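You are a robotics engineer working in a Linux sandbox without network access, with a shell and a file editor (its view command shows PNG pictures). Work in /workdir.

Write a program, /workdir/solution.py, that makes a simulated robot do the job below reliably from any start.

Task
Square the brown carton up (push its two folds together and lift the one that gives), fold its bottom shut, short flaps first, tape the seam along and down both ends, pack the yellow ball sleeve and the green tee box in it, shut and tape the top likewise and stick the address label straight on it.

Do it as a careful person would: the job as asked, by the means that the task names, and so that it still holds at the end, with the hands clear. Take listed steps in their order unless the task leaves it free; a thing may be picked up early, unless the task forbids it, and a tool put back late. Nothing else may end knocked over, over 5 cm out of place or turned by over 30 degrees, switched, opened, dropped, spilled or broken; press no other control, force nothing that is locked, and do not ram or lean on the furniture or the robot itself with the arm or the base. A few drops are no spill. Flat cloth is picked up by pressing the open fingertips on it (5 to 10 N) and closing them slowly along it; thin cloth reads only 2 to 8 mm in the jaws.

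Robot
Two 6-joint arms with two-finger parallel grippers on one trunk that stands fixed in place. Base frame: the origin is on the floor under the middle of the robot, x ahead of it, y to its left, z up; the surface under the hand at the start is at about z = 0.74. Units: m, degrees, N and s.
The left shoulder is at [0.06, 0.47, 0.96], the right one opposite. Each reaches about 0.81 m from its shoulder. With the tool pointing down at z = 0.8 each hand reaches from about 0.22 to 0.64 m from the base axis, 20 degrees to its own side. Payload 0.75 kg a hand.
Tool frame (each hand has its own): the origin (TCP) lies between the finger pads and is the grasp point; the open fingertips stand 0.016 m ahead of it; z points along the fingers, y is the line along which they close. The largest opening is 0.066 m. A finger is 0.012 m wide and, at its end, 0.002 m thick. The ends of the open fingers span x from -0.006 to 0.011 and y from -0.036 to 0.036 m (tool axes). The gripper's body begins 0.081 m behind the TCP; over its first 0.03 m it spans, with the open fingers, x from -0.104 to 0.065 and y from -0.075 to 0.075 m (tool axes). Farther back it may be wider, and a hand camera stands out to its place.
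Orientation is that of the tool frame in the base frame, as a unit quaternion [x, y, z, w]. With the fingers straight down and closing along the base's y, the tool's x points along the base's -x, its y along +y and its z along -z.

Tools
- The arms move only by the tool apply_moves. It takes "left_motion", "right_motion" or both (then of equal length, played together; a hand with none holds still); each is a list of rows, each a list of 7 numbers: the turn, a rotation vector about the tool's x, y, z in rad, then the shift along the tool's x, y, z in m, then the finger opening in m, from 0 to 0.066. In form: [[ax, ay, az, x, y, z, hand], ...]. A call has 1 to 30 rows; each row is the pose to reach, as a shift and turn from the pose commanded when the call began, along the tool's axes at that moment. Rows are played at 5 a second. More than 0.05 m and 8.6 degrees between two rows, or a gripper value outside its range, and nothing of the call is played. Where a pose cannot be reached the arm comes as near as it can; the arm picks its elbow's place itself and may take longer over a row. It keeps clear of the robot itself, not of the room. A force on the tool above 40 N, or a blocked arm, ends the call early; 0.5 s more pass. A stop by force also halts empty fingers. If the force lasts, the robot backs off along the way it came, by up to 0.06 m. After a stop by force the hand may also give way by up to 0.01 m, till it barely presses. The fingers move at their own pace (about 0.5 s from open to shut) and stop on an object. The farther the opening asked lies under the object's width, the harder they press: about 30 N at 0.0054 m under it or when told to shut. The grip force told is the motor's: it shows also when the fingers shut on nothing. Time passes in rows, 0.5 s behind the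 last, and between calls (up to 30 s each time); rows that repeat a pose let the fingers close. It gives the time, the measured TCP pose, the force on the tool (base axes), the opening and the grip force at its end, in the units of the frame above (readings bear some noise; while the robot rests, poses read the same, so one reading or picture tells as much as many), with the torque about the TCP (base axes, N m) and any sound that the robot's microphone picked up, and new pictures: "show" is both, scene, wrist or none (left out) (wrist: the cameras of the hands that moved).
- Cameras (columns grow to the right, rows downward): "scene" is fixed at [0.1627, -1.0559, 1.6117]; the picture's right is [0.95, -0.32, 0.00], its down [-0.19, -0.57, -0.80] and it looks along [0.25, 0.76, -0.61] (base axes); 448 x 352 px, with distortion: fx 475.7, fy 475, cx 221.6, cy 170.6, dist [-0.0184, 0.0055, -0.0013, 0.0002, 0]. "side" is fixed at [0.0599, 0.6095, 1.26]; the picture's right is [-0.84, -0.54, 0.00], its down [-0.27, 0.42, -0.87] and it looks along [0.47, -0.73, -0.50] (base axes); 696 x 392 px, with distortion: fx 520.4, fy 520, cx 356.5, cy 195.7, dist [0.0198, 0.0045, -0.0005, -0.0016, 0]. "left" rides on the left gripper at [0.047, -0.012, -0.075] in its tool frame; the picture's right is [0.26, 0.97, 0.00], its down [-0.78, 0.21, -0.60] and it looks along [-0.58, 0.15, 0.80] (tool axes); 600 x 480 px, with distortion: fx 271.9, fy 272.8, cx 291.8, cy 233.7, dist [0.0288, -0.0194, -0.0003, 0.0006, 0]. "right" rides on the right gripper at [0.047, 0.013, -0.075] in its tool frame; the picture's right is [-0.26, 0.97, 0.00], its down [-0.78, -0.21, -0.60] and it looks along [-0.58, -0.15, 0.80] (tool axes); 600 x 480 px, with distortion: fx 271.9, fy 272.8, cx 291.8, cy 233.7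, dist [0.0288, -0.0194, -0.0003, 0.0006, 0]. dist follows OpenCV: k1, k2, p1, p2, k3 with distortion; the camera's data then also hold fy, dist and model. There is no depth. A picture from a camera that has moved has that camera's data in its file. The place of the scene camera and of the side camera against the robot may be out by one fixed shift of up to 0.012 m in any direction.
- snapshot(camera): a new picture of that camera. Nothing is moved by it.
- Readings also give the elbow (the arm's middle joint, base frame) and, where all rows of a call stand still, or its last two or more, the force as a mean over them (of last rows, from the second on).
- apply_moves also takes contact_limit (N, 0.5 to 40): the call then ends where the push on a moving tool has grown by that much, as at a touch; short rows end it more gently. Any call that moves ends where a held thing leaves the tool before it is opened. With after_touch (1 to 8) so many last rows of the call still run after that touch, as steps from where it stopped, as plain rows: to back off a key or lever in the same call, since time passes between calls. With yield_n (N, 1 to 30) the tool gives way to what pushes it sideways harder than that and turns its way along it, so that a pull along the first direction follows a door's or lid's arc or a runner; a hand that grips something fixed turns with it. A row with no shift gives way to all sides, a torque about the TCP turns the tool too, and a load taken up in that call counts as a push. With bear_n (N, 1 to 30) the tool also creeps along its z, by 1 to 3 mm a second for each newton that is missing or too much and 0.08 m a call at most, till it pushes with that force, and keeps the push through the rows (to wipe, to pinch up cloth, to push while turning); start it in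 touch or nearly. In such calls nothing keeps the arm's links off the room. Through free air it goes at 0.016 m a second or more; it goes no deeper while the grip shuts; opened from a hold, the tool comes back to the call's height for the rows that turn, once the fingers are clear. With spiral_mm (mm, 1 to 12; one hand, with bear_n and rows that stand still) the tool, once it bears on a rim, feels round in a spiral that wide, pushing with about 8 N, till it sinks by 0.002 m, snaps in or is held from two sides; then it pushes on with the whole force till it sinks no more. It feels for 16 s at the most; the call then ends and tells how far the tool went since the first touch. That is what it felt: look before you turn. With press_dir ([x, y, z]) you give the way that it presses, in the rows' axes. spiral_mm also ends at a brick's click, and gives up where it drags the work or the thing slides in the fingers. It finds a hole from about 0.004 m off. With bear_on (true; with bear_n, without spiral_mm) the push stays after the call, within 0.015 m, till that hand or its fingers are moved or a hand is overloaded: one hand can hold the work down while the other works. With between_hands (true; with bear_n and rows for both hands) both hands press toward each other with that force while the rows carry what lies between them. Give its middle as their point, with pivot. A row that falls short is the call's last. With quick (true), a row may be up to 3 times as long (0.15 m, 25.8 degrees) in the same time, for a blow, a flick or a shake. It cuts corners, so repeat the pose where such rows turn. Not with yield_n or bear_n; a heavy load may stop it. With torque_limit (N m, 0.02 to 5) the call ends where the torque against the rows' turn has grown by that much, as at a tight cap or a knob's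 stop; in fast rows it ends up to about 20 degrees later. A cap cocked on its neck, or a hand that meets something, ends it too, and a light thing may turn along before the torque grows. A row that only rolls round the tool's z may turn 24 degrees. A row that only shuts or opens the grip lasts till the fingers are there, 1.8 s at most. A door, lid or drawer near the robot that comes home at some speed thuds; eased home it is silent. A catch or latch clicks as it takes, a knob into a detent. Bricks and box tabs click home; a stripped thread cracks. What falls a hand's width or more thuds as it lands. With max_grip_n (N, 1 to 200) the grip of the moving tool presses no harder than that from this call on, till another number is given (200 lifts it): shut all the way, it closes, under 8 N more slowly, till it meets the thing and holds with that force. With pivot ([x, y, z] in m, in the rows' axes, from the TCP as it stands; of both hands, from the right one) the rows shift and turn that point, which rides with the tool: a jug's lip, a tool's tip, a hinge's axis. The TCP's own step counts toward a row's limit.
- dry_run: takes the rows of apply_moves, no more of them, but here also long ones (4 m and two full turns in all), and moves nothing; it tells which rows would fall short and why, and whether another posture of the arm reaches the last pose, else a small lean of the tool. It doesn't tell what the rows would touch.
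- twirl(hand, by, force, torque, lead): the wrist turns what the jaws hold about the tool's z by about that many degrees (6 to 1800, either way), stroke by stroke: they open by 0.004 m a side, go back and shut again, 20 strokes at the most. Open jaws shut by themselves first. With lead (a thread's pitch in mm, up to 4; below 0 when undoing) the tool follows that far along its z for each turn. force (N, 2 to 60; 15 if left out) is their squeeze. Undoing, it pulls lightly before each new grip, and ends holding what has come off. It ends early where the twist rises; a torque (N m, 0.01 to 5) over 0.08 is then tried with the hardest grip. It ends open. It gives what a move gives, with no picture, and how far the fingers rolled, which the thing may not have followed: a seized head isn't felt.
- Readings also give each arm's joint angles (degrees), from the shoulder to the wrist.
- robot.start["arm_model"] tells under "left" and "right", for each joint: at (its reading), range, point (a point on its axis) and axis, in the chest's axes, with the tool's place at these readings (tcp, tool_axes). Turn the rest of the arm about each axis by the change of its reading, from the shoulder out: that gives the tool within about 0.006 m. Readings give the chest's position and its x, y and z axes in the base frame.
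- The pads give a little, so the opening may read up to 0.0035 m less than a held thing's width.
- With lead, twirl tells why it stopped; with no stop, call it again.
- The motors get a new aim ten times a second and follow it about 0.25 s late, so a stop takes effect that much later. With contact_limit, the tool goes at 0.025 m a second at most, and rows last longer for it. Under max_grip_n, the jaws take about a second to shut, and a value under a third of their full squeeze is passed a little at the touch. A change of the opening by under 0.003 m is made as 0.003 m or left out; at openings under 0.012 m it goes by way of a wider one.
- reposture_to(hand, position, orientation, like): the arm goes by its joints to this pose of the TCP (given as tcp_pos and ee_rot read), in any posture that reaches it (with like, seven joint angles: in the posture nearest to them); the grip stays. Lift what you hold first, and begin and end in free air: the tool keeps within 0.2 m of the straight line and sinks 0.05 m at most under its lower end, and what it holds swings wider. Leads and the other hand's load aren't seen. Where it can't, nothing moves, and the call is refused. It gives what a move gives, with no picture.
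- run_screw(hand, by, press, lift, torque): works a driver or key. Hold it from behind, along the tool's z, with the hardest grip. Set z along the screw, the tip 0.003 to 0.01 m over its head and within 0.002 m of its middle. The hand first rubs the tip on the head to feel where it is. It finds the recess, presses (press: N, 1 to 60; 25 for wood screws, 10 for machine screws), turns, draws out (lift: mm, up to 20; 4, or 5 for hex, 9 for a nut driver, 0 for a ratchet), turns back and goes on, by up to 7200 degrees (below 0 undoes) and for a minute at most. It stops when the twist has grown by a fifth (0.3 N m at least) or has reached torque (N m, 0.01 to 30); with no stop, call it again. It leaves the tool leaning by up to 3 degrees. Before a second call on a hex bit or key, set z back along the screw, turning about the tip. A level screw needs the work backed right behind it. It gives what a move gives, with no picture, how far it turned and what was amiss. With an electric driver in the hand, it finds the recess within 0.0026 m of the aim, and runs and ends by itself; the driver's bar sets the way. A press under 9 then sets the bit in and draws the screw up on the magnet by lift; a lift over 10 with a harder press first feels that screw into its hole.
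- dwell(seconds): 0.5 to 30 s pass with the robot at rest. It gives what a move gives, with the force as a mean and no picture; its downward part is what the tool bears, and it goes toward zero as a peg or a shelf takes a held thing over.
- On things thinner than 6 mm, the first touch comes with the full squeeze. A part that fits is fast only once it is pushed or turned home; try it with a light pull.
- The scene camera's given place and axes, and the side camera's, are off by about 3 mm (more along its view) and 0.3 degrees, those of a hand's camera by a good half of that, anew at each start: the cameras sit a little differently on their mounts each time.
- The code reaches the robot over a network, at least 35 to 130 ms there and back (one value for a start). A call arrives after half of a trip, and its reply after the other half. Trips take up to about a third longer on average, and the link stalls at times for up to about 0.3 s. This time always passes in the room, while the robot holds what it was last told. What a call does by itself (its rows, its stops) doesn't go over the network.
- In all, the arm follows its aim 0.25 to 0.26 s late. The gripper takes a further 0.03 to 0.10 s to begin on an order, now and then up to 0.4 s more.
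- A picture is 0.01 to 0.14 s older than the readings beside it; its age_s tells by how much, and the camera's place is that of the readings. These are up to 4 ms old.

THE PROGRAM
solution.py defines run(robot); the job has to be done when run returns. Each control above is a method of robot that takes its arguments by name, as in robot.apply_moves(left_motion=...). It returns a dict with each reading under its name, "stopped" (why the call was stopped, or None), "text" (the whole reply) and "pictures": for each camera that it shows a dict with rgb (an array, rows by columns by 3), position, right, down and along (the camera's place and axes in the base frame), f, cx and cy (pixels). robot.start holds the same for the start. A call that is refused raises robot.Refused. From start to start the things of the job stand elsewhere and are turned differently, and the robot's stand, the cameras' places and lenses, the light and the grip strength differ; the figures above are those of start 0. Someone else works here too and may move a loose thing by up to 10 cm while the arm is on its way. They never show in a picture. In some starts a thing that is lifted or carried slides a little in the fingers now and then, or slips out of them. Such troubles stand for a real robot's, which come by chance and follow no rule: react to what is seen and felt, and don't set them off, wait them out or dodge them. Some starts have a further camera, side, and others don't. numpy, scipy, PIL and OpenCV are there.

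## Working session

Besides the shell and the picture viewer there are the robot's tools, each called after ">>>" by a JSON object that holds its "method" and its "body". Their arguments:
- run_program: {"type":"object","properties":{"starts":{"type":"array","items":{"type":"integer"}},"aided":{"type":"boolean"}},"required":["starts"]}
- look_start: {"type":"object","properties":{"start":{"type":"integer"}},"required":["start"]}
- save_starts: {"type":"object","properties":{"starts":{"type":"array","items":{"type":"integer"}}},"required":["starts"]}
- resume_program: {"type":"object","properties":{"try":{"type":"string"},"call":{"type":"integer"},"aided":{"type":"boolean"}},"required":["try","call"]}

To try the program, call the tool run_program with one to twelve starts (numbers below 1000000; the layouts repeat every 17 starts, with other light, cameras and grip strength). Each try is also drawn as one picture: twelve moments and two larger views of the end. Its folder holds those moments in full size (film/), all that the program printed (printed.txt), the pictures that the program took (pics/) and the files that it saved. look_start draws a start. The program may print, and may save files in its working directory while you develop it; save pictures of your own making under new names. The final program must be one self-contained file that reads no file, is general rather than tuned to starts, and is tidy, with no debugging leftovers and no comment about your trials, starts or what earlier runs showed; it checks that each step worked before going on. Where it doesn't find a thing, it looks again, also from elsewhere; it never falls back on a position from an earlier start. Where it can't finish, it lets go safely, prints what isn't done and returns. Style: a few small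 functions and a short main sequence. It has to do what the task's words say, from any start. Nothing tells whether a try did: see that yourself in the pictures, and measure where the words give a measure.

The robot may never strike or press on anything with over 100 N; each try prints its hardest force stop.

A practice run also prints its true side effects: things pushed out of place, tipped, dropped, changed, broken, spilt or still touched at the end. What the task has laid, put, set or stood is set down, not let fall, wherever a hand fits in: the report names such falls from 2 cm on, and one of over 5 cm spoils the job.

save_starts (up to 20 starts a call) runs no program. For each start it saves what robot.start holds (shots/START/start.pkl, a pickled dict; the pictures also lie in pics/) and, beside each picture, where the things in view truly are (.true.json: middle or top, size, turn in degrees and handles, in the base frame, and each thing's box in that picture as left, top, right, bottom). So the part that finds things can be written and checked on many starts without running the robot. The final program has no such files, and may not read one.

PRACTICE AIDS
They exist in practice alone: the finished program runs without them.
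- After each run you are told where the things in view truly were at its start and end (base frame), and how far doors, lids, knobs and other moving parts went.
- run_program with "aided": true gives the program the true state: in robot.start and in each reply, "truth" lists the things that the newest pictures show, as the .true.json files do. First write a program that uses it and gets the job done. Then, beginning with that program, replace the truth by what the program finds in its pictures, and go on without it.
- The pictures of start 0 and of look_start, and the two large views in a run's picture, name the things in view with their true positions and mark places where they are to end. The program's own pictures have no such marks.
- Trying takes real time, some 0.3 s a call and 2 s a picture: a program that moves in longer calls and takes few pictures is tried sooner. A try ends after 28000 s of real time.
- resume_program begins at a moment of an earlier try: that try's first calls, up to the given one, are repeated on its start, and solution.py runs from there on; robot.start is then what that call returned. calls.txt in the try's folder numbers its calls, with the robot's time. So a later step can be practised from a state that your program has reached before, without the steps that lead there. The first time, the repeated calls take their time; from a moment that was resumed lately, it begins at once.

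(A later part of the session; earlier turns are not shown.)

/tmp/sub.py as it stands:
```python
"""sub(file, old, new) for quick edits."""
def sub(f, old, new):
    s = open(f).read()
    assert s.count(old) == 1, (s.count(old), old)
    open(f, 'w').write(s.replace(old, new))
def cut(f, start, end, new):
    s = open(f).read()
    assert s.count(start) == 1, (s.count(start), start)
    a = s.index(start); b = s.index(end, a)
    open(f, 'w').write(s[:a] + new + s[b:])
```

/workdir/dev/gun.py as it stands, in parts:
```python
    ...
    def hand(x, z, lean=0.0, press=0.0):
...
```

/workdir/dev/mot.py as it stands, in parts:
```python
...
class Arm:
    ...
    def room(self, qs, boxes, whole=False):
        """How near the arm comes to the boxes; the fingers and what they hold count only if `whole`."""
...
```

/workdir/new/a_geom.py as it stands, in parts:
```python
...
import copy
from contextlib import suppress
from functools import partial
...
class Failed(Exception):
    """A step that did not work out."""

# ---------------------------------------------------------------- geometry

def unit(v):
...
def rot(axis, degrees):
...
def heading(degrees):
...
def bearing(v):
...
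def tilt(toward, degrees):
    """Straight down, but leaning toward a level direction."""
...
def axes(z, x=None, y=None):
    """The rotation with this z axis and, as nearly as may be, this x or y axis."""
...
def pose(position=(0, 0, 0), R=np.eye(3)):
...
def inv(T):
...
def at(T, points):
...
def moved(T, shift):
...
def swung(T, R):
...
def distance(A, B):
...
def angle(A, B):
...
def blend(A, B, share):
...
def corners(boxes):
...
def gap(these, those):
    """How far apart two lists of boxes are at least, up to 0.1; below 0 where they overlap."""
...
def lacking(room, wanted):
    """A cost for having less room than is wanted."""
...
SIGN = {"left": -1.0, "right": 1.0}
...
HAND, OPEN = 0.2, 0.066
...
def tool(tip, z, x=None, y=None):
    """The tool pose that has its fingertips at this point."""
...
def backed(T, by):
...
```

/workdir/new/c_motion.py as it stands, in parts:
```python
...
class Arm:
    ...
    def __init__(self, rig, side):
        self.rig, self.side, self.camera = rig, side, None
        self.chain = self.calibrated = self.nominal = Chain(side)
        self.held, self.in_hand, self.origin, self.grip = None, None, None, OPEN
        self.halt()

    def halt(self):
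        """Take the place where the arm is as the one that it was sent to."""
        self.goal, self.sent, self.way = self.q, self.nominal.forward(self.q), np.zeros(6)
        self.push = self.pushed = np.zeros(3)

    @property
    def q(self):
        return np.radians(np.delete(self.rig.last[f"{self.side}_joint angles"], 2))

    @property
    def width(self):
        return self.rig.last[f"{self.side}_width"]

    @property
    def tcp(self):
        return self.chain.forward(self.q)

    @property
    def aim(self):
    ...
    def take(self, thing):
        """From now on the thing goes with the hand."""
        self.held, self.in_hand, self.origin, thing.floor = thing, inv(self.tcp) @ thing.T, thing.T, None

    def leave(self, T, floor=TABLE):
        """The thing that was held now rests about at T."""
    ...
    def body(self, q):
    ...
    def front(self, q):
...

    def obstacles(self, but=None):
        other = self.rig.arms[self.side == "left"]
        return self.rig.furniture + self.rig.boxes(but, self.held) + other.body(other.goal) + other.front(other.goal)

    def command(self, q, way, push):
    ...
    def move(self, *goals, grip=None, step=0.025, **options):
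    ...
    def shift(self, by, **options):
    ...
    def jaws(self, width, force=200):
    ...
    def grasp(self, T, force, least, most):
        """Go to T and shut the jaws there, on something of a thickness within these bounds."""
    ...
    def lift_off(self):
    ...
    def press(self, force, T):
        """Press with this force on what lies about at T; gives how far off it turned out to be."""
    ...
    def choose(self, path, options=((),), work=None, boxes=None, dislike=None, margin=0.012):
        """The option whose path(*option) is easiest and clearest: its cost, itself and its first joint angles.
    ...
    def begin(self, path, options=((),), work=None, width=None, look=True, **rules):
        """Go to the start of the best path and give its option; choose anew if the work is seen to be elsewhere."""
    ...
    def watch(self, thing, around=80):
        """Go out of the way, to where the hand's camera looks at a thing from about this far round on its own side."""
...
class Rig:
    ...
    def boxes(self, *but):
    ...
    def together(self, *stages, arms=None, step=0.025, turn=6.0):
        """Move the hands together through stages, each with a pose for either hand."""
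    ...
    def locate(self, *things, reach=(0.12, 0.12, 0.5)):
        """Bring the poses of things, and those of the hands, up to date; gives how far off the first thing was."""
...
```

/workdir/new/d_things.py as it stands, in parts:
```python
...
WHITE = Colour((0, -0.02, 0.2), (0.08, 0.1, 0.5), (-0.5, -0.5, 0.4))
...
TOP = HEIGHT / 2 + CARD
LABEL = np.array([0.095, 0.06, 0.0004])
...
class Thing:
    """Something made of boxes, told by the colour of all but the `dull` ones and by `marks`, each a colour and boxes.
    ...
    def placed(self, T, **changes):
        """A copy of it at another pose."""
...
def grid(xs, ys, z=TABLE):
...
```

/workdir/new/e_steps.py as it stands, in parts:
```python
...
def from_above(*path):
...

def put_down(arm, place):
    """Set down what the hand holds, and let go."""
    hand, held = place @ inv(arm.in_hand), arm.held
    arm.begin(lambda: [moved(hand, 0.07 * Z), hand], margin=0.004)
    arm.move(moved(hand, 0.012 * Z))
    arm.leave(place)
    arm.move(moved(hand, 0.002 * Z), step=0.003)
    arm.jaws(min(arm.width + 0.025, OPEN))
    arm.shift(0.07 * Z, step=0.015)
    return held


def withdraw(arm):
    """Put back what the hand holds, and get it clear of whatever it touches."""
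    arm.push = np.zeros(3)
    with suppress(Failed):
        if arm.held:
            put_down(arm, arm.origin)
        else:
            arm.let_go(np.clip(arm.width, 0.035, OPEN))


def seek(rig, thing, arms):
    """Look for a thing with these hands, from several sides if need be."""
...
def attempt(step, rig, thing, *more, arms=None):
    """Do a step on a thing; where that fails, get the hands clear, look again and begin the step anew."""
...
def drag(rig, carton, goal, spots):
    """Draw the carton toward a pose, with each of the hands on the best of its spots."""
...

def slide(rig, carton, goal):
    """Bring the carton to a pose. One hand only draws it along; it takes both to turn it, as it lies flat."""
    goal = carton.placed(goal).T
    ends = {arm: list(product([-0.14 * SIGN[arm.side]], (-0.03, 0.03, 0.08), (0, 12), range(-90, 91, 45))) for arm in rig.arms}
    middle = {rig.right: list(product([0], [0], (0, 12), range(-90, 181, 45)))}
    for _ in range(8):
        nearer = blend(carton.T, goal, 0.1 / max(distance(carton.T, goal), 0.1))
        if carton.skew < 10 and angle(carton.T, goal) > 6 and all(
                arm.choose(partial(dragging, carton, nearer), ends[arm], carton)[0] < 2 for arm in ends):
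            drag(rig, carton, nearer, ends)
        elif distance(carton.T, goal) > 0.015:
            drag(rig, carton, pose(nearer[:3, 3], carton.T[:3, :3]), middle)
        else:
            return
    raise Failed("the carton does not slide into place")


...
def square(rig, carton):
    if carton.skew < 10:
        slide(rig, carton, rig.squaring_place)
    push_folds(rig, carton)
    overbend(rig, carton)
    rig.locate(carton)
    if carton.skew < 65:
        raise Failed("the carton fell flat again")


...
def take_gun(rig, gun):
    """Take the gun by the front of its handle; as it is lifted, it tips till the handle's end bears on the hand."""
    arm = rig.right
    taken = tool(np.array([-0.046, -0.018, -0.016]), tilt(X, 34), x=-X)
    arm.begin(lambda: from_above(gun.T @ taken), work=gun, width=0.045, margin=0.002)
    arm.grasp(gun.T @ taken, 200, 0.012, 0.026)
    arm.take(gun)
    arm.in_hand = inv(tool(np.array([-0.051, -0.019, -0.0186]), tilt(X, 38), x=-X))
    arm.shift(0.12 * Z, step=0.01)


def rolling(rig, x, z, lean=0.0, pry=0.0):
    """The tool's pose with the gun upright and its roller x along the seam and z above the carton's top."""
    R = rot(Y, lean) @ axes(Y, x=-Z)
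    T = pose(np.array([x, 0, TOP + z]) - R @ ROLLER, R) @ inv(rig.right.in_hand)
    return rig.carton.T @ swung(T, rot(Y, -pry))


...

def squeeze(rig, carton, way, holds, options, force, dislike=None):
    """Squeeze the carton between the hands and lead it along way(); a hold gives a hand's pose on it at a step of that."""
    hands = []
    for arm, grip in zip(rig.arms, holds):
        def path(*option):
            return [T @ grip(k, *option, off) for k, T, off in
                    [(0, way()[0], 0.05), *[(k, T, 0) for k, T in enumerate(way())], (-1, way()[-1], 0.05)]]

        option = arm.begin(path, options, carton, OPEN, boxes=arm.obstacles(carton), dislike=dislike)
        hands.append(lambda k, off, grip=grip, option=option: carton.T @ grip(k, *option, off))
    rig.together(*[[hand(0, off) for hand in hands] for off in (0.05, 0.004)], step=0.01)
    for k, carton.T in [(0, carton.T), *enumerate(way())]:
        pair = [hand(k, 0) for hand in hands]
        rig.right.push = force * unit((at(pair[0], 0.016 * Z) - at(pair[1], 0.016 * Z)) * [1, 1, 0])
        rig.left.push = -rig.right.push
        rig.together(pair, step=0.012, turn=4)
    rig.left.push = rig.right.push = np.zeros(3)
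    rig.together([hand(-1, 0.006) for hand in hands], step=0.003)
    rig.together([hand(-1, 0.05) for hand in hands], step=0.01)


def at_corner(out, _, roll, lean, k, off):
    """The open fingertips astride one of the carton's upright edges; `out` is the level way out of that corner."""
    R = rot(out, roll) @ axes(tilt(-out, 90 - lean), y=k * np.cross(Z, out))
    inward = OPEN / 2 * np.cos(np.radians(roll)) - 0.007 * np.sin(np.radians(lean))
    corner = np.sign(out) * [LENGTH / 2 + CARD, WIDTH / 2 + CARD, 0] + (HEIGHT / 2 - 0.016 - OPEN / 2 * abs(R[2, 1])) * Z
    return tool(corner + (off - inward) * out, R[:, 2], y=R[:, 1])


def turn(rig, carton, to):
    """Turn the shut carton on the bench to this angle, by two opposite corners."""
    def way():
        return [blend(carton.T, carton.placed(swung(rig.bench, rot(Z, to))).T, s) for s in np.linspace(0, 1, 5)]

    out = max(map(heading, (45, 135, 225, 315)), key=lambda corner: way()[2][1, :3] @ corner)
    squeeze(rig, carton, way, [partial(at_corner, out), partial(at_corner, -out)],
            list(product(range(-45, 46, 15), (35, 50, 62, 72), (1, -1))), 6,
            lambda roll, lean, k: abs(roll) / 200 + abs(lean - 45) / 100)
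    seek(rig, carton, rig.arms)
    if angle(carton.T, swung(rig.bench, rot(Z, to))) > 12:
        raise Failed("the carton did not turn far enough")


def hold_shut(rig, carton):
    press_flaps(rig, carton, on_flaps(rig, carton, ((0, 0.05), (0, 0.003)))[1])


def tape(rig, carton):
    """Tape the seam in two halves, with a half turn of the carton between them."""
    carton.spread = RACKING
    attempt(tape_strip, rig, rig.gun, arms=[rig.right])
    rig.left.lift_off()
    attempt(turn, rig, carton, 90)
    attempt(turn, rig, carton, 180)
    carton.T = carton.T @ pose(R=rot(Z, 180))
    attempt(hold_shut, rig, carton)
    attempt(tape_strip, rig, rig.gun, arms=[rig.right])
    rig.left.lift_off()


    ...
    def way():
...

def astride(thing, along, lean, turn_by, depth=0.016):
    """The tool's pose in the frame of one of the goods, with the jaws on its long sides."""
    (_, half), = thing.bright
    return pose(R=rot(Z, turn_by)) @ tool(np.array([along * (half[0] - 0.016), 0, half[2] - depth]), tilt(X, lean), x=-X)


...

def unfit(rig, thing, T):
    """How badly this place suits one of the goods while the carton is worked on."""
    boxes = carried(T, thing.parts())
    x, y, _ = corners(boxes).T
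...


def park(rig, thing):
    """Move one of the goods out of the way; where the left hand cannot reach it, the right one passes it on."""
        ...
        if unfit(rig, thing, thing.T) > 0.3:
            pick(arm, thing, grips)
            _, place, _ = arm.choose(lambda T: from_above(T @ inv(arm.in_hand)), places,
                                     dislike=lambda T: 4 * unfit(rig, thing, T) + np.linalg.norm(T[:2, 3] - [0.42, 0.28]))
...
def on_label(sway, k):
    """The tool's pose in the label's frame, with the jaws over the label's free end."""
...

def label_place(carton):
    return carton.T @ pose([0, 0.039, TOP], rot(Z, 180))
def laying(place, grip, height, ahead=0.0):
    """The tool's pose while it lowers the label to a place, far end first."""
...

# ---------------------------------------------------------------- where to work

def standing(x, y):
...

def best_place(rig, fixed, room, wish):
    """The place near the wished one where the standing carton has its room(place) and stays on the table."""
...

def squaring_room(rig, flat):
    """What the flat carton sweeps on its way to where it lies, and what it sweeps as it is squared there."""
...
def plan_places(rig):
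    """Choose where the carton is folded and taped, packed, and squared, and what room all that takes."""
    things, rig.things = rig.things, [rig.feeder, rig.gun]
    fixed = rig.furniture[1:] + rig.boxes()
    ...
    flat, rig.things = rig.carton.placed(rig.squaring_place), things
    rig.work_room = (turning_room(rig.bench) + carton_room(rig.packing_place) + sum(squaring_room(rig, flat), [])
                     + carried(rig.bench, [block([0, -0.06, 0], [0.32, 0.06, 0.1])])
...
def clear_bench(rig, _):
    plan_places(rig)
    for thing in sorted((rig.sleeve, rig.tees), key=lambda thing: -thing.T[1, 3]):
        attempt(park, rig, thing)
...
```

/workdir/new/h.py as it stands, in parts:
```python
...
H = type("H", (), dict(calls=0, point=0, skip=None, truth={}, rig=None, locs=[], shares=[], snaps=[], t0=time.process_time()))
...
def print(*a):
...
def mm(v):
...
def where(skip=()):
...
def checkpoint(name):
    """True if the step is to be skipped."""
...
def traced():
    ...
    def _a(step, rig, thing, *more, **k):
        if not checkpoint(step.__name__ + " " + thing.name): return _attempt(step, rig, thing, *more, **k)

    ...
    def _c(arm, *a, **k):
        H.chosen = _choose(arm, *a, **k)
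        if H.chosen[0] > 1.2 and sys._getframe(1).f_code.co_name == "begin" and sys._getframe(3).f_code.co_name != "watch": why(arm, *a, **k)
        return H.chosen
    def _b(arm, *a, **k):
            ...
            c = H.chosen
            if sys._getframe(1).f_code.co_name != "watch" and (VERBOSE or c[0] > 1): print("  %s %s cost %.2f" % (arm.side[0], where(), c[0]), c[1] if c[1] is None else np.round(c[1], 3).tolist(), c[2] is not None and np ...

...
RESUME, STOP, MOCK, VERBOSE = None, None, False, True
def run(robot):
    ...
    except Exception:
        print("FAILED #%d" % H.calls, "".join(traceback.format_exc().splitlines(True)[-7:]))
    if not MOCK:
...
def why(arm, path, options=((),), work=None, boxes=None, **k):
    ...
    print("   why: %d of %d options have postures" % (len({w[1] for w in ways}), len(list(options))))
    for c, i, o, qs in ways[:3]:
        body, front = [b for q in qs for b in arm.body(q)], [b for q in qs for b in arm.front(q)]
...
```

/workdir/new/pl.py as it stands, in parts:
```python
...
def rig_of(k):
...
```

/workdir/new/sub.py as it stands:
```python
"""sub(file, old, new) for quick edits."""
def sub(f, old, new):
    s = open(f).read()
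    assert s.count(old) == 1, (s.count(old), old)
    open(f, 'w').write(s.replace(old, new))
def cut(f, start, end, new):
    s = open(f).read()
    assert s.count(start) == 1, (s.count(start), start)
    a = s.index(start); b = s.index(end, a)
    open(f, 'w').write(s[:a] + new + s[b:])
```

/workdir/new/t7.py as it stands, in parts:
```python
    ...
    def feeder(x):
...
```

```bash
cd /workdir/new && python3 - <<'EOF'
from sub import *
sub('h.py', '''        if not checkpoint(step.__name__ + " " + thing.name): return _attempt(step, rig, thing, *more, **k)''',
'''        if not checkpoint(step.__name__ + " " + thing.name): return step(rig, thing, *more) if MOCK else _attempt(step, rig, thing, *more, **k)''')
sub('h.py', 'for c, i, o, qs in ways[:3]:', 'for c, i, o, qs in ways[:2]:')
sub('h.py', '''H.chosen[0] > 1.2 and''', '''H.chosen[0] > 1.7 and''')
sub('h.py', '''(VERBOSE or c[0] > 1)''', '''(VERBOSE or c[0] > 1.1 + 0.7 * ("fill/pack" in where()))''')
sub('h.py', '''print("FAILED #%d" % H.calls, "".join(traceback.format_exc().splitlines(True)[-7:]))''', '''print("FAILED #%d" % H.calls, "".join(traceback.format_exc().splitlines(True)[-1 if sys.exc_info()[0] is Failed else -7:]))''')
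sub('e_steps.py', '''key=lambda corner: way()[2][1, :3] @ corner)''', '''key=lambda corner: way()[2][:3, :3] @ corner @ heading(112))''')
sub('e_steps.py', '''    attempt(turn, rig, carton, 90)
    attempt(turn, rig, carton, 180)
''', '''    for to in (60, 120, 180):
        attempt(turn, rig, carton, to)
''')
sub('e_steps.py', '''        elif distance(carton.T, goal) > 0.015:
''', '''        elif distance(carton.T, goal) > 0.015:
            rig.left.watch(carton)
''')
EOF
cat > /tmp/e2.py <<'EOF'
exec(open('/workdir/new/pl.py').read())
for k in range(17):
    rig = rig_of(k); arm, feeder = rig.left, rig.feeder
    fixed = rig.furniture[1:] + rig.feeder.boxes() + rig.gun.boxes()
    bench = best_place(rig, fixed, turning_room, np.array([0.41, -0.04]))
    rig.things = [feeder]
    c = rig.carton.placed(bench, skew=90., upper=np.full(4, 90.), lower=np.full(4, 90.))
    def path(*grip):
        T = feeder.T @ on_label(*grip)
        return [backed(T, 0.05), T, *[moved(T, feeder.T[:3, :3] @ by) for by in ([-0.003, 0, 0.015], [-0.023, 0, 0.045], [-0.05, 0, 0.1])]]
    out = []
    for kk in (1, -1):
        for sway in (-35, -20, 0, 20, 35, 50):
            a = arm.choose(path, [(sway, kk)], feeder)[0]
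            b = arm.choose(lambda: [laying(label_place(c), (sway, kk), h) for h in (0.09, 0.005)], boxes=arm.obstacles() + c.boxes())[0]
            out.append(('%3.1f/%3.1f' % (a, b)).replace('inf', ' - '))
        out.append('|')
    print('%2d' % k, mm(feeder.T[:2, 3]), '%3.0f' % bearing(feeder.T[:3, 0]), *out)
EOF
python3 /tmp/e2.py
```

```text
 0 [529 101] -26 0.2/0.7 0.2/0.1 0.2/0.1 0.1/1.7 0.1/ -  0.1/ -  | 0.2/0.1 0.2/0.2 0.2/0.1 0.2/0.5 0.2/ -  0.2/ -  |
 1 [555 25]  15  - /2.9  - /0.1  - /0.2 0.4/1.7 0.2/ -  0.2/ -  |  - /0.1  - /0.1  - /0.2 0.4/0.5 0.2/ -  0.2/ -  |
 2 [518 264]   1 0.1/0.7 0.2/0.1 0.2/0.1 0.2/1.7 0.2/ -  0.2/ -  | 0.2/0.1 0.2/0.2 0.2/0.1 0.2/0.5 0.2/ -  0.2/ -  |
 3 [614 77]  -9  - /0.7 1.3/0.1 0.2/0.1 0.2/1.7 0.1/ -  0.2/ -  |  - /0.1 1.3/0.2 0.2/0.1 0.1/0.5 0.2/ -  0.3/ -  |
 4 [596 95]  27  - /0.7  - /0.1  - /0.1 0.5/1.7 0.2/ -  0.2/ -  |  - /0.1  - /0.2  - /0.1 0.5/0.5 0.2/ -  0.2/ -  |
 5 [486 17]   3  - /2.9  - /0.2 0.4/0.1 0.2/1.7 0.2/ -  0.1/ -  |  - /0.3  - /0.2 0.4/0.2 0.2/0.5 0.2/ -  0.2/ -  |
 6 [559 -4]  -9  - /2.9  - /0.1 0.5/0.2 0.2/1.7 0.1/ -  0.2/ -  |  - /0.2  - /0.1 0.5/0.2 0.2/0.5 0.1/ -  0.2/ -  |
 7 [565 147] -18 0.2/0.7 0.2/0.1 0.2/0.1 0.1/1.7 0.1/ -  0.2/ -  | 0.3/0.1 0.2/0.2 0.2/0.1 0.1/0.5 0.2/ -  0.2/ -  |
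 8 [626 46] -13  - /0.7  - /0.1 0.4/0.1 0.2/1.7 0.2/ -  0.5/ -  |  - /0.1  - /0.2 0.4/0.1 0.2/0.5 0.2/ -  0.5/ -  |
 9 [539 66] -23 0.6/2.9 0.2/0.1 0.2/0.2 0.1/1.7 0.1/ -  0.1/ -  | 0.6/0.1 0.2/0.1 0.2/0.2 0.1/0.5 0.2/ -  0.2/ -  |
10 [588 138]  17  - /0.7  - /0.1 0.4/0.1 0.2/1.7 0.2/ -  0.1/ -  |  - /0.1  - /0.2 0.4/0.1 0.2/0.5 0.2/ -  0.1/ -  |
11 [524 151] -10 0.3/0.7 0.2/0.1 0.2/0.1 0.2/1.7 0.1/ -  0.1/ -  | 0.3/0.1 0.2/0.2 0.2/0.1 0.2/0.5 0.2/ -  0.2/ -  |
12 [602 79]  -0  - /0.7  - /0.1 0.3/0.1 0.2/1.7 0.1/ -  0.1/ -  |  - /0.1  - /0.2 0.3/0.1 0.2/0.5 0.1/ -  0.2/ -  |
13 [605 30]  -0  - /0.7  - /0.1 1.0/0.1 0.3/1.7 0.2/ -  0.2/ -  |  - /0.1  - /0.2 1.0/0.1 0.2/0.5 0.2/ -  0.3/ -  |
14 [629 78]  24  - /0.7  - /0.1  - /0.1 0.9/1.7 0.4/ -  0.2/ -  |  - /0.1  - /0.2  - /0.1 0.9/0.5 0.3/ -  0.2/ -  |
15 [634 61]  -3  - /0.1  - /0.1 0.7/0.1 0.2/1.8 0.2/ -  0.3/ -  |  - /0.1  - /0.2 0.7/0.1 0.2/0.6 0.2/ -  0.4/ -  |
16 [607 -101]   8  - /1.9  - /0.1  - /0.1  - /1.7  - / -   - / -  |  - /0.1  - /0.2  - /0.2  - /0.5  - / -   - / -  |
```

```bash
cd /workdir/new && python3 - <<'EOF'
from sub import *
sub('a_geom.py', 'from contextlib import suppress', 'from contextlib import contextmanager, suppress')
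sub('a_geom.py', '''# ---------------------------------------------------------------- geometry
''', '''@contextmanager
def supposing(owner, **changes):
    """Plan for a while as if these attributes had other values."""
    before = {name: getattr(owner, name) for name in changes}
    vars(owner).update(changes)
    yield
    vars(owner).update(before)


# ---------------------------------------------------------------- geometry
''')
sub('c_motion.py', '''    def obstacles(self, but=None):
        other = self.rig.arms[self.side == "left"]
        return self.rig.furniture + self.rig.boxes(but, self.held) + other.body(other.goal) + other.front(other.goal)
''', '''    def obstacles(self, but=None):
        other = self.other
        return self.rig.furniture + self.rig.boxes(but, self.held) + other.body(other.goal) + other.front(other.goal)
''')
sub('c_motion.py', '''    @property
    def width(self):''', '''    @property
    def other(self):
        return self.rig.arms[self.side == "left"]

    @property
    def width(self):''')
cut('e_steps.py', 'def slide(rig, carton, goal):', '    raise Failed("the carton does not slide', '''def slide(rig, carton, goal, hand):
    """Bring the carton to a pose. One hand only draws it along; it takes both to turn it, as it lies flat."""
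    goal, directions = carton.placed(goal).T, range(-180, 180, 45)
    ends = {arm: list(product([-0.14 * SIGN[arm.side]], (-0.03, 0.03, 0.08), (0, 12), directions)) for arm in rig.arms}
    for _ in range(8):
        nearer = blend(carton.T, goal, 0.1 / max(distance(carton.T, goal), 0.1))
        if carton.skew < 10 and angle(carton.T, goal) > 6 and all(
                arm.choose(partial(dragging, carton, nearer), ends[arm], carton)[0] < 2 for arm in ends):
            drag(rig, carton, nearer, ends)
        elif distance(carton.T, goal) > 0.015:
            hand.other.watch(carton)
            drag(rig, carton, pose(nearer[:3, 3], carton.T[:3, :3]), {hand: list(product([0], [0], (0, 12), directions))})
        else:
            return
''')
sub('e_steps.py', 'slide(rig, carton, rig.squaring_place)', 'slide(rig, carton, rig.squaring_place, rig.right)')
cut('e_steps.py', 'def label_place(carton):', '# ---------------------------------------------------------------- where to work', '''def label_place(carton, arm):
    """On the near long flap, with the label's free end toward the hand that lays it."""
    return carton.T @ pose([0, 0.039, TOP], rot(Z, 90 - 90 * SIGN[arm.side]))


def peeling(feeder, *grip):
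    T = feeder.T @ on_label(*grip)
    return [backed(T, 0.05), T, *[moved(T, feeder.T[:3, :3] @ by) for by in ([-0.003, 0, 0.015], [-0.023, 0, 0.045], [-0.05, 0, 0.1])]]


def laying(place, grip, height, ahead=0.0):
    """The tool's pose while it lowers the label to a place, far end first."""
    held = (0.015 - LABEL[0] / 2) * X
    return place @ pose(held + [ahead, 0, height], rot(Y, 8)) @ pose(-held) @ on_label(*grip)


def plan_label(rig, feeder):
    """The hand and the grip that best serve to peel and to lay the label, and where the carton is out of their way."""
    carton = rig.carton.placed(rig.bench)

    def to_peel(arm, grip, *things):
        with supposing(rig, things=[feeder, rig.gun, *things]):
            return arm.choose(partial(peeling, feeder), [grip], feeder, rig.furniture + rig.boxes(), margin=0.02)[0]

    def to_lay(arm, grip):
        path = [laying(label_place(carton, arm), grip, height) for height in (0.09, 0.005)]
        return arm.choose(lambda: path, work=rig.carton, boxes=rig.furniture + feeder.boxes() + carton.boxes())[0]

    def aside(place):
        return (to_peel(arm, grip, carton.placed(place)) + distance(place, carton.T)
                + lacking(gap(carton.placed(place).boxes(), rig.boxes(rig.carton)), 0.03))

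    arm, grip = min([(arm, (-SIGN[arm.side] * sway, k)) for arm in rig.arms for sway in (-10, 0, 10, 20) for k in (1, -1)],
                    key=lambda way: to_peel(*way) + to_lay(*way))
    return arm, grip, min([moved(carton.T, -SIGN[arm.side] * y * Y) for y in np.arange(0, -0.34, -0.02)], key=aside)


def peel(rig, feeder, arm, grip):
    arm.begin(partial(peeling, feeder), [grip], feeder, 0.024)
    _, taken, *peeled = peeling(feeder, *grip)
    arm.grasp(taken, 200, -1, 0.003)
    arm.take(Thing("label", WHITE, feeder.bright).placed(feeder.T, floor=None))
    arm.move(*peeled, step=0.005)
    return arm.held


def lay(rig, label, arm, grip):
    """Lower the label on to its place, allowing for how it is seen to hang in the jaws."""
    carton = rig.carton
    arm.begin(lambda: [laying(label_place(carton, arm), grip, height) for height in (0.09, 0.005)], work=carton)
    arm.move(laying(label_place(carton, arm), grip, 0.045))
    label.T = label.T @ pose(-0.007 * Z, rot(Y, 9))
    rig.locate(label, carton, reach=(0.025, 0.025, 0.2))
    place = label_place(carton, arm)
    off = inv(place) @ label.T
    aimed = place @ inv(pose(off[:3, 3] * [1, 1, 0], rot(Z, bearing(off[:, 0]))))
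    arm.move(laying(aimed, grip, 0.045), laying(aimed, grip, 0.025, 0.004), laying(aimed, grip, 0.005), step=0.005)
    arm.leave(place, place[2, 3])


def press_on(rig, label, arm):
    """Hold the label's far half down while the other hand lets go, and press it on from end to end."""
    other, along = arm.other, label.T[:3, 0]

    def pad(x, lean, k):
        return label.T @ tool(np.array([x, 0, 0.003]), tilt(-X, lean), y=k * Y)

    option = arm.begin(lambda *option: from_above(pad(0.03, *option), pad(0, *option)), product((25, 35), (1, -1)), rig.carton,
                       0.028, look=False)
    offset = arm.press(-6 * Z, pad(0.03, *option))
    with suppress(Failed):
        other.move(*[moved(other.aim, 0.004 * Z)] * 2, grip=0.008)
    other.move(moved(other.aim, -0.03 * along), step=0.004, grip=0.008)
    other.shift(0.05 * (Z - along))
    other.watch(rig.carton)
    for x in np.linspace(0.04, -0.04, 7):
        arm.push = np.zeros(3)
        arm.move(moved(arm.aim, 0.006 * Z), moved(pad(x, *option), offset + 0.006 * Z))
        arm.push = -8 * Z
        arm.move(*[moved(pad(x, *option), offset)] * 2)
    arm.lift_off()
    arm.watch(rig.carton)


def stick_label(rig, feeder):
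    carton = rig.carton
    arm, grip, aside = plan_label(rig, feeder)
    slide(rig, carton, aside, arm.other)
    arm.other.watch(carton)
    label = peel(rig, feeder, arm, grip)
    slide(rig, carton, rig.bench, arm.other)
    arm.other.watch(carton)
    lay(rig, label, arm, grip)
    press_on(rig, label, arm.other)
    return label


def label_carton(rig, carton):
    label = attempt(stick_label, rig, rig.feeder)
    rig.locate(label, carton)
    if abs(label.T[:3, 0] @ carton.T[:3, 1]) > np.sin(np.radians(8)):
        raise Failed("the label lies askew")


''')
cut('e_steps.py', '''    things, rig.things = rig.things, [rig.feeder, rig.gun]''', '''    rig.work_room =''', '''    fixed = rig.furniture[1:] + rig.feeder.boxes() + rig.gun.boxes()
    rig.bench = best_place(rig, fixed, turning_room, np.array([0.41, -0.04]))
    rig.packing_place = best_place(rig, fixed, carton_room, np.array([rig.bench[0, 3], 0.03]))
    places = [pose(p, rot(Z, a) @ axes(-X, x=Y)) for a in range(-20, 41, 10)
              for p in grid(np.arange(0.32, 0.52, 0.02), np.arange(-0.32, -0.09, 0.025))]
    with supposing(rig, things=[rig.feeder, rig.gun]):
        rig.squaring_place = min(places, key=partial(squaring_cost, rig, fixed))
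    flat = rig.carton.placed(rig.squaring_place)
''')
EOF
time python3 mock.py $(seq 0 16) 2>&1 | cut -c1-200
```

```text
--- layout 0
places [410 -70] [400 -70] [380 -145] 100 [430 310] 180 [580 340] -90
   why: 0 of 1 options have postures
  r tape_strip/take_gun cost inf None False
FAILED #179 Failed: the right hand has no room for its work

--- layout 1
places [360 -40] [360 30] [420 -120] 110 [520 190] 0 [460 310] 135
DONE #677 t=1146 cpu=38
--- layout 2
places [410 -40] [410 30] [440 -120] 90 [370 370] 135 [520 400] 0
   why: 0 of 56 options have postures
  r turn/squeeze cost inf None False
FAILED #237 Failed: the right hand has no room for its work

--- layout 3
   why: 2 of 14 options have postures
   why: 0.78 [0.0, 45.0, 180.0, 0.02] body ball sleeve -19 front ball sleeve 3 front tee box 8 front furniture0 3
   why: 0.84 [0.0, -45.0, 0.0, 0.02] body ball sleeve -26 body furniture0 4 front ball sleeve 3 front tee box 8 front furniture0 3
  r park/pick cost inf None False
FAILED #2 Failed: the right hand has no room for its work

--- layout 4
places [410 -40] [410 30] [400 -95] 90 [550 280] 90 [430 340] 180
   why: 0 of 56 options have postures
  r turn/squeeze cost inf None False
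FAILED #237 Failed: the right hand has no room for its work

--- layout 5
places [340 -130] [330 30] [320 -295] 90 [430 280] -45 [550 310] -45
DONE #647 t=1089 cpu=32
--- layout 6
   why: 6 of 14 options have postures
   why: 0.43 [0.0, 30.0, 0.0, 0.02] body label feeder 6 front tee box 8 front label feeder -3 front furniture0 5
   why: 0.43 [0.0, -30.0, 180.0, 0.02] body ball sleeve -0 body label feeder 6 front tee box 8 front label feeder -3 front furniture0 5
  l park/pick cost 3.88 [0.0, 30.0, 0.0, 0.02] [ 38  52  58  32  64 -86]
places [350 -40] [350 30] [360 -195] 90 [460 250] -90 [550 250] -90
   why: 3 of 48 options have postures
   why: 0.25 [0.14, 0.08, 12.0, -45.0] body furniture1 2 body other 3 front carton 0 front furniture0 9
   why: 0.32 [0.14, 0.08, 12.0, -90.0] body furniture1 6 body other 1 front carton 2 front furniture0 9
  l slide/drag cost 1.76 [0.14, 0.08, 12.0, -45.0] [62 51 55 -4 63 18]
   why: 3 of 10 options have postures
   why: 0.08 [-10, 1] body furniture1 7 body other 1 front carton -7
   why: 0.10 [-20, 1] body furniture1 5 body other 0 front carton -7
  r stand_up cost 1.84 [-10, 1] [102  18 136 -81  78  66]
DONE #664 t=1117 cpu=36
--- layout 7
places [410 -40] [410 30] [400 -170] 80 [550 340] 90 [430 340] 0
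   why: 0 of 56 options have postures
  r turn/squeeze cost inf None False
FAILED #233 Failed: the right hand has no room for its work

--- layout 8
places [410 -40] [410 30] [440 -95] 110 [550 280] -90 [430 340] 180
  r tape_strip/take_gun cost 1.21 [] [-20  10 138 -83  -7  72]
   why: 0 of 56 options have postures
  r turn/squeeze cost inf None False
FAILED #235 Failed: the right hand has no room for its work

--- layout 9
places [360 -40] [360 30] [400 -120] 100 [520 190] 180 [460 310] -45
DONE #657 t=1102 cpu=31
--- layout 10
places [410 -40] [410 30] [440 -95] 110 [550 310] 90 [430 340] 0
  r tape_strip/take_gun cost 1.38 [] [-12  28 106  16  13 -21]
   why: 1 of 1 options have postures
   why: 1.67 [] front furniture0 0
   why: 1.68 [] front furniture0 0
  r tape_strip/put_down cost 1.76 [] [-12  26 110  33   8 -38]
   why: 0 of 56 options have postures
  r turn/squeeze cost inf None False
FAILED #237 Failed: the right hand has no room for its work

--- layout 11
places [410 -40] [370 30] [380 -195] 80 [280 250] 90 [430 340] 180
   why: 0 of 56 options have postures
  r turn/squeeze cost inf None False
FAILED #235 Failed: the right hand has no room for its work

--- layout 12
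places [410 -40] [410 30] [440 -95] 110 [550 250] 90 [430 340] 180
   why: 0 of 56 options have postures
  r turn/squeeze cost inf None False
FAILED #239 Failed: the right hand has no room for its work

--- layout 13
  l park/pick cost 1.31 [0.0, 30.0, 180.0, 0.02] [ 41  56  50  30  64 -76]
places [410 -40] [410 30] [420 -95] 90 [580 250] 0 [550 190] 180
   why: 0 of 56 options have postures
  r turn/squeeze cost inf None False
FAILED #238 Failed: the right hand has no room for its work

--- layout 14
places [410 -40] [410 30] [440 -120] 90 [430 340] 180 [550 250] 180
   why: 0 of 56 options have postures
  r turn/squeeze cost inf None False
FAILED #240 Failed: the right hand has no room for its work

--- layout 15
places [460 -50] [460 30] [420 -145] 90 [580 250] -90 [430 310] 180
  r stand_up cost 1.52 [-35, 1] [  79   15  149 -133   66   86]
   why: 0 of 56 options have postures
  r turn/squeeze cost inf None False
FAILED #258 Failed: the right hand has no room for its work

--- layout 16
places [400 -40] [400 30] [420 -120] 100 [550 250] 0 [550 160] 180
   why: 0 of 56 options have postures
  r turn/squeeze cost inf None False
FAILED #271 Failed: the right hand has no room for its work

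real	4m10.220s
user	7m49.856s
sys	0m0.756s
```

```bash
cd /workdir/new && python3 - <<'EOF'
from sub import *
cut('e_steps.py', 'def put_down(arm, place):', 'def withdraw', '''def put_down(arm, place):
    """Set down what the hand holds, and let go."""
    hand = place @ inv(arm.taken)
    arm.begin(lambda: [moved(hand, 0.11 * Z), moved(hand, 0.06 * Z)], margin=0.004)
    arm.move(moved(hand, 0.012 * Z), step=0.012)
    arm.leave(place)
    arm.move(moved(hand, 0.002 * Z), step=0.003)
    arm.jaws(min(arm.width + 0.025, OPEN))
    arm.shift(0.07 * Z, step=0.015)


''')
sub('c_motion.py', '''        self.held, self.in_hand, self.origin, self.grip = None, None, None, OPEN''', '''        self.held = self.in_hand = self.taken = self.origin = None
        self.grip = OPEN''')
sub('c_motion.py', '''        self.held, self.in_hand, self.origin, thing.floor = thing, inv(self.tcp) @ thing.T, thing.T, None''',
 '''        self.held, self.origin, thing.floor = thing, thing.T, None
        self.in_hand = self.taken = inv(self.tcp) @ thing.T''')
cut('e_steps.py', '''    taken = tool(np.array([-0.046, -0.018, -0.016]), tilt(X, 34), x=-X)''', 'def rolling', '''
    def path(lean):
        T = gun.T @ pose([-0.055, -0.018, -0.003], axes(tilt(X, lean), x=-X))
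        return [moved(T, 0.06 * Z), T, moved(T, 0.12 * Z)]

    _, taken, lifted = path(*arm.begin(path, [(34,), (26,), (18,), (10,)], gun, 0.045, margin=0.002, dislike=lambda lean: -lean / 40))
    arm.grasp(taken, 200, 0.012, 0.026)
    arm.take(gun)
    arm.in_hand = inv(pose([-0.061, -0.019, -0.006], axes(tilt(X, 38), x=-X)))
    arm.move(lifted, step=0.01)


''')
cut('e_steps.py', 'def squeeze(rig', 'def at_corner', '''def squeezing(way, hold, *grip):
    """A hand's path to a carton, along a way with it and off again; `hold` gives its pose on it at a step of the way."""
    stages = [(0, 0.05), *[(step, 0) for step in range(len(way))], (-1, 0.05)]
    return [way[step] @ hold(step, *grip, off) for step, off in stages]


def squeeze(rig, carton, way, holds, grips, force, dislike):
    """Squeeze the carton between the hands and lead it along way()."""
    chosen = [arm.begin(lambda *grip: squeezing(way(), hold, *grip), grips, carton, OPEN, boxes=arm.obstacles(carton), dislike=dislike)
              for arm, hold in zip(rig.arms, holds)]

    def hands(step, off):
        return [carton.T @ hold(step, *grip, off) for hold, grip in zip(holds, chosen)]

    rig.together(hands(0, 0.05), hands(0, 0.004), step=0.01)
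    for step, carton.T in [(0, carton.T), *enumerate(way())]:
        left, right = hands(step, 0)
        rig.right.push = force * unit((at(left, 0.016 * Z) - at(right, 0.016 * Z)) * [1, 1, 0])
        rig.left.push = -rig.right.push
        rig.together((left, right), step=0.012, turn=4)
    rig.left.push = rig.right.push = np.zeros(3)
    rig.together(hands(-1, 0.006), step=0.003)
    rig.together(hands(-1, 0.05), step=0.01)


''')
cut('e_steps.py', 'def turn(rig, carton, to):', 'def hold_shut', '''def turn(rig, carton):
    """Give the shut carton half a turn on the bench, stroke by stroke, each time by two opposite corners."""
    grips = list(product(range(-45, 46, 15), (35, 50, 62, 72), (1, -1)))

    def dislike(roll, lean, k):
        return abs(roll) / 200 + abs(lean - 45) / 100

    def way(rest):
        return [blend(carton.T, carton.placed(swung(rig.bench, rot(Z, 180 - rest))).T, s) for s in np.linspace(0, 1, 5)]

    def holds(rest, corner):
        out = heading(corner) * np.sign(way(rest)[2][1, :3] @ heading(corner))
        return partial(at_corner, out), partial(at_corner, -out)

    def cost(rest, corner):
        return rest / 15 + sum(arm.choose(partial(squeezing, way(rest), hold), grips, carton, arm.obstacles(carton), dislike)[0]
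                               for arm, hold in zip(rig.arms, holds(rest, corner)))

    for _ in range(6):
        to_go = -bearing(carton.T[:3, 0]) % 360 - 90
        if to_go < 12:
            return
        rest, corner = min(product({max(30 * round(to_go / 30) - by, 0) for by in (30, 60, 90)}, (45, 135)), key=lambda stroke: cost(*stroke))
        squeeze(rig, carton, partial(way, rest), holds(rest, corner), grips, 6, dislike)
        seek(rig, carton, rig.arms)
    raise Failed("the carton does not turn")


''')
sub('e_steps.py', '''    for to in (60, 120, 180):
        attempt(turn, rig, carton, to)
''', '''    rig.left.watch(carton)
    attempt(turn, rig, carton)
''')
cut('e_steps.py', 'def astride(thing', 'def unfit', '''def picking(thing, along, lean, turn_by, depth=0.016):
    """The path to one of the goods, with the jaws over its long sides."""
    (_, half), = thing.bright
    tip = np.array([along * (half[0] - 0.016), 0, half[2] - depth])
    return from_above(thing.T @ pose(R=rot(Z, turn_by)) @ tool(tip, tilt(X, lean), x=-X))


def pick(arm, thing, grips):
    """Take one of the goods by the best of these grips, and lift it."""
    above, taken = picking(thing, *arm.begin(partial(picking, thing), grips, thing, OPEN,
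                                             dislike=lambda along, lean, *_: abs(lean) / 200 + abs(along) / 2))
    across = 2 * thing.bright[0][1][1]
    arm.grasp(taken, 15, across - 0.006, across + 0.002)
    arm.take(thing)
    arm.move(above, step=0.015)


''')
cut('e_steps.py', 'def park(rig, thing):', '''            _, place, _ = arm.choose''', '''PARKING = list(product((-0.5, 0, 0.5), range(-45, 46, 15), (0, 180), (0.02,)))


def effort(arm, thing):
    return arm.choose(partial(picking, thing), PARKING, thing)[0]


def park(rig, thing):
    """Move one of the goods out of the way; where the left hand cannot reach it, the right one passes it on."""
    places = [(pose(p, rot(Z, a)),) for a in range(0, 360, 45)
              for p in grid(np.arange(0.25, 0.64, 0.03), np.arange(-0.02, 0.5, 0.03), thing.T[2, 3])]
    for arm in rig.arms[::-1] if effort(rig.left, thing) > effort(rig.right, thing) + 2 else [rig.left]:
        if unfit(rig, thing, thing.T) > 0.3:
            pick(arm, thing, PARKING)
''')
sub('e_steps.py', 'key=lambda thing: -thing.T[1, 3]):', 'key=partial(effort, rig.left)):')
EOF
grep -n "def unfit" -A8 e_steps.py | head -12; cat > /tmp/e2.py <<'EOF'
exec(open('/workdir/new/pl.py').read())
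for k in range(17):
    rig = rig_of(k); arm, gun = rig.right, rig.gun; arm.rig.last['right_width'] = 0.045
    def path(lean):
        T = gun.T @ pose([-0.055, -0.018, -0.003], axes(tilt(X, lean), x=-X))
        return [moved(T, 0.06 * Z), T, moved(T, 0.12 * Z)]
    cs = [arm.choose(path, [(l,)], gun, margin=0.002) for l in (34, 26, 18, 10)]
    print(k, mm(gun.T[:2, 3]), '%.0f' % bearing(gun.T[:3, 0]), *['%.2f' % c[0] + ('(%.0f)' % np.degrees(c[2][4]) if c[1] else '') for c in cs])
EOF
python3 /tmp/e2.py
```

```text
539:def unfit(rig, thing, T):
540-    """How badly this place suits one of the goods while the carton is worked on."""
541-    boxes = carried(T, thing.parts())
542-    x, y, _ = corners(boxes).T
543-    return (lacking(gap(boxes, rig.work_room), 0.02) ** 0.5 + lacking(gap(boxes, rig.boxes(thing)), 0.04)
544-            + lacking(min(x.min() - rig.near_edge, rig.left_end - y.max()), 0.012)
545-            + lacking(0.62 - np.linalg.norm((T[:3, 3] - SHOULDER["left"])[:2]), 0.05) ** 0.5)
546-
547-
0 [535 -490] -0 inf 1.44(15) 0.10(27) 0.05(39)
1 [436 -580] 15 0.22(28) 0.18(27) 0.13(30) 0.10(37)
2 [486 -524] 5 0.51(-13) 0.83(16) 0.25(25) 0.07(36)
3 [562 -552] 24 0.17(32) 0.13(35) 0.10(41) 0.08(49)
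4 [570 -557] 3 0.60(15) 0.27(23) 0.08(34) 0.06(45)
5 [515 -586] -7 1.10(9) 1.08(16) 0.11(28) 0.06(39)
6 [465 -667] 38 0.17(54) 0.16(52) 0.14(51) 0.12(52)
7 [487 -471] 25 0.21(23) 0.19(24) 0.11(30) 0.08(38)
8 [482 -571] -8 1.28(-7) 1.55(13) 0.38(24) 0.06(35)
9 [471 -507] 19 0.22(-22) 0.25(23) 0.13(28) 0.08(37)
10 [629 -551] -5 1.38(13) 0.10(26) 0.05(38) 0.05(51)
11 [497 -496] 20 0.20(22) 0.21(24) 0.11(30) 0.08(39)
12 [524 -578] 10 0.19(22) 0.15(26) 0.10(33) 0.08(42)
13 [527 -628] 11 0.18(28) 0.14(31) 0.11(37) 0.09(46)
14 [550 -488] 23 0.18(25) 0.13(28) 0.10(35) 0.07(44)
15 [568 -632] 0 0.27(20) 0.12(27) 0.09(37) 0.07(48)
16 [478 -675] -13 0.53(14) 0.63(19) 0.10(29) 0.07(39)
```

```bash
cd /workdir/new && python3 - <<'EOF'
from sub import *
sub('e_steps.py', '[moved(hand, 0.11 * Z), moved(hand, 0.06 * Z)]', '[moved(hand, 0.11 * Z), hand]')
EOF
time python3 mock.py $(seq 0 16) 2>&1 | cut -c1-200
```

```text
--- layout 0
places [410 -70] [400 -70] [380 -145] 100 [430 310] 180 [580 340] -90
   why: 0 of 2 options have postures
  l fill/pack cost inf None False
FAILED #336 Failed: the left hand has no room for its work

--- layout 1
places [360 -40] [360 30] [420 -120] 110 [520 190] 0 [460 310] 135
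DONE #629 t=1084 cpu=36
--- layout 2
places [410 -40] [410 30] [440 -120] 90 [370 370] 135 [520 400] 0
  l flip/squeeze cost 1.63 [-30, 1] [  19   45   96  -93  -80 -111]
DONE #591 t=1007 cpu=35
--- layout 3
places [410 -40] [410 30] [440 -95] 110 [430 340] 180 [520 220] -90
  l pack/pick cost 1.14 [1, 29, 180] [ 22  15 121 -33  20  51]
DONE #600 t=1018 cpu=38
--- layout 4
places [410 -40] [410 30] [400 -95] 90 [430 340] 180 [550 250] 180
  l pack/pick cost 1.14 [1, 29, 180] [ 22  15 121 -33  20  51]
DONE #593 t=1011 cpu=37
--- layout 5
places [340 -130] [330 30] [320 -295] 90 [310 280] -90 [430 280] -45
DONE #611 t=1038 cpu=31
--- layout 6
   why: 20 of 42 options have postures
   why: 0.34 [-0.5, 30.0, 0.0, 0.02] body label feeder 9 front tee box 8 front label feeder -3 front furniture0 5
   why: 0.34 [0.5, -30.0, 180.0, 0.02] body ball sleeve 1 body label feeder 9 front tee box 8 front label feeder -3 front furniture0 5
  l park/pick cost 1.74 [-0.5, 45.0, 0.0, 0.02] [  32   52   65   51   64 -103]
places [350 -40] [350 30] [360 -195] 90 [460 250] -90 [550 280] -90
   why: 3 of 48 options have postures
   why: 0.25 [0.14, 0.08, 12.0, -45.0] body furniture1 2 body other 3 front carton 0 front furniture0 9
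   why: 0.32 [0.14, 0.08, 12.0, -90.0] body furniture1 6 body other 1 front carton 2 front furniture0 9
  l slide/drag cost 1.76 [0.14, 0.08, 12.0, -45.0] [62 51 55 -4 63 18]
   why: 3 of 10 options have postures
   why: 0.08 [-10, 1] body furniture1 7 body other 1 front carton -7
   why: 0.10 [-20, 1] body furniture1 5 body other 0 front carton -7
  r stand_up cost 1.84 [-10, 1] [102  18 136 -81  78  66]
DONE #614 t=1053 cpu=36
--- layout 7
places [410 -40] [410 30] [400 -170] 80 [430 340] 180 [550 280] -135
  l pack/pick cost 1.14 [1, 29, 180] [ 22  15 121 -33  20  51]
DONE #584 t=992 cpu=33
--- layout 8
places [410 -40] [410 30] [440 -95] 110 [430 340] 0 [520 220] 90
  l pack/pick cost 1.14 [1, 29, 0] [ 22  15 121 -33  20  51]
DONE #588 t=1002 cpu=39
--- layout 9
places [360 -40] [360 30] [400 -120] 100 [520 190] 180 [460 310] -45
DONE #598 t=1018 cpu=30
--- layout 10
places [410 -40] [410 30] [440 -95] 110 [430 340] 180 [550 280] 45
  l pack/pick cost 1.14 [1, 29, 180] [ 22  15 121 -33  20  51]
DONE #606 t=1036 cpu=39
--- layout 11
places [410 -40] [370 30] [380 -195] 80 [280 250] 90 [430 340] 180
  l turn/squeeze cost 1.15 [-15, 72, -1] [  33   48   62   24   62 -114]
   why: 5 of 56 options have postures
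   why: 0.19 [-30, 72, -1] front carton -20 front label feeder -14
   why: 0.31 [-45, 62, -1] body label feeder -16 body furniture1 -17 front carton -16 front label feeder -35
  l turn/squeeze cost 2.69 [-15, 72, -1] [  34   60   38   22   72 -108]
DONE #589 t=1003 cpu=33
--- layout 12
places [410 -40] [410 30] [440 -95] 110 [430 340] 180 [550 250] -135
  l pack/pick cost 1.14 [1, 29, 180] [ 22  15 121 -33  20  51]
DONE #606 t=1036 cpu=44
--- layout 13
  l park/pick cost 1.31 [0.0, 30.0, 180.0, 0.02] [ 41  56  50  30  64 -76]
places [410 -40] [410 30] [420 -95] 90 [580 250] 0 [550 190] 180
DONE #616 t=1055 cpu=38
--- layout 14
places [410 -40] [410 30] [440 -120] 90 [430 340] 180 [550 250] 180
  l pack/pick cost 1.14 [1, 29, 180] [ 22  15 121 -33  20  51]
DONE #604 t=1034 cpu=35
--- layout 15
  l park/pick cost 1.58 [-0.5, 30.0, 180.0, 0.02] [ 40  58  47  31  70 -84]
places [460 -50] [460 30] [420 -145] 90 [580 250] -90 [430 310] 180
  r stand_up cost 1.52 [-35, 1] [  79   15  149 -133   66   86]
  l turn/squeeze cost 1.47 [-30, 72, -1] [  31   62   40   30   57 -120]
DONE #610 t=1044 cpu=32
--- layout 16
places [400 -40] [400 30] [420 -120] 100 [550 250] 0 [550 160] 180
   why: 1 of 2 options have postures
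   why: 0.10 [1, 20, 180] body carton 3 front tee box 8 front furniture0 11
   why: 1.00 [1, 20, 180] body carton 3 front tee box 8 front furniture0 11
  l pack/pick cost 1.93 [1, 20, 180] [ 35  48  62 -14  54  41]
DONE #626 t=1074 cpu=39
real	5m21.480s
user	10m2.260s
sys	0m0.684s
```

```bash
cd /workdir/new && python3 - <<'EOF'
from sub import *
cut('e_steps.py', 'def best_place(', 'def squaring_room', '''def best_place(rig, fixed, room, wish, weights):
    """The place near the wished one where the standing carton has its room(place) and stays on the table."""
    def cost(place):
        return (lacking(gap(room(place), fixed), 0.025) + lacking(place[0, 3] - rig.near_edge - 0.07, 0.035)
                + np.abs(place[:2, 3] - wish) @ weights)

    return min([standing(*wish + shift[:2]) for shift in grid(np.arange(-0.12, 0.1, 0.01), np.arange(-0.1, 0.04, 0.01))], key=cost)


''')
sub('e_steps.py', 'np.array([0.41, -0.04]))', 'np.array([0.41, -0.04]), (2, 4))')
sub('e_steps.py', 'np.array([rig.bench[0, 3], 0.03]))', 'np.array([rig.bench[0, 3], 0.03]), (2, 12))')
sub('e_steps.py', 'return rest / 15 + sum', 'return rest / 35 + sum')
EOF
python3 mock.py 0 11 2>&1 | cut -c1-200; python3 mk.py
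```

```text
--- layout 0
places [410 -70] [380 30] [380 -145] 100 [430 310] 180 [580 340] -90
   why: 3 of 56 options have postures
   why: 0.13 [-30, 72, -1] front carton -20 front label feeder -25
   why: 0.66 [-45, 62, -1] body label feeder -15 body furniture1 -17 front carton -16 front label feeder -35
  l turn/squeeze cost inf None False
FAILED #510 Failed: the left hand has no room for its work

--- layout 11
places [410 -40] [370 30] [380 -195] 80 [280 250] 90 [430 340] 180
  l turn/squeeze cost 1.15 [-15, 72, -1] [  33   48   62   24   62 -114]
   why: 5 of 56 options have postures
   why: 0.19 [-30, 72, -1] front carton -20 front label feeder -14
   why: 0.31 [-45, 62, -1] body label feeder -16 body furniture1 -17 front carton -16 front label feeder -35
  l turn/squeeze cost 2.69 [-15, 72, -1] [  34   60   38   22   72 -108]
DONE #589 t=1003 cpu=32
```

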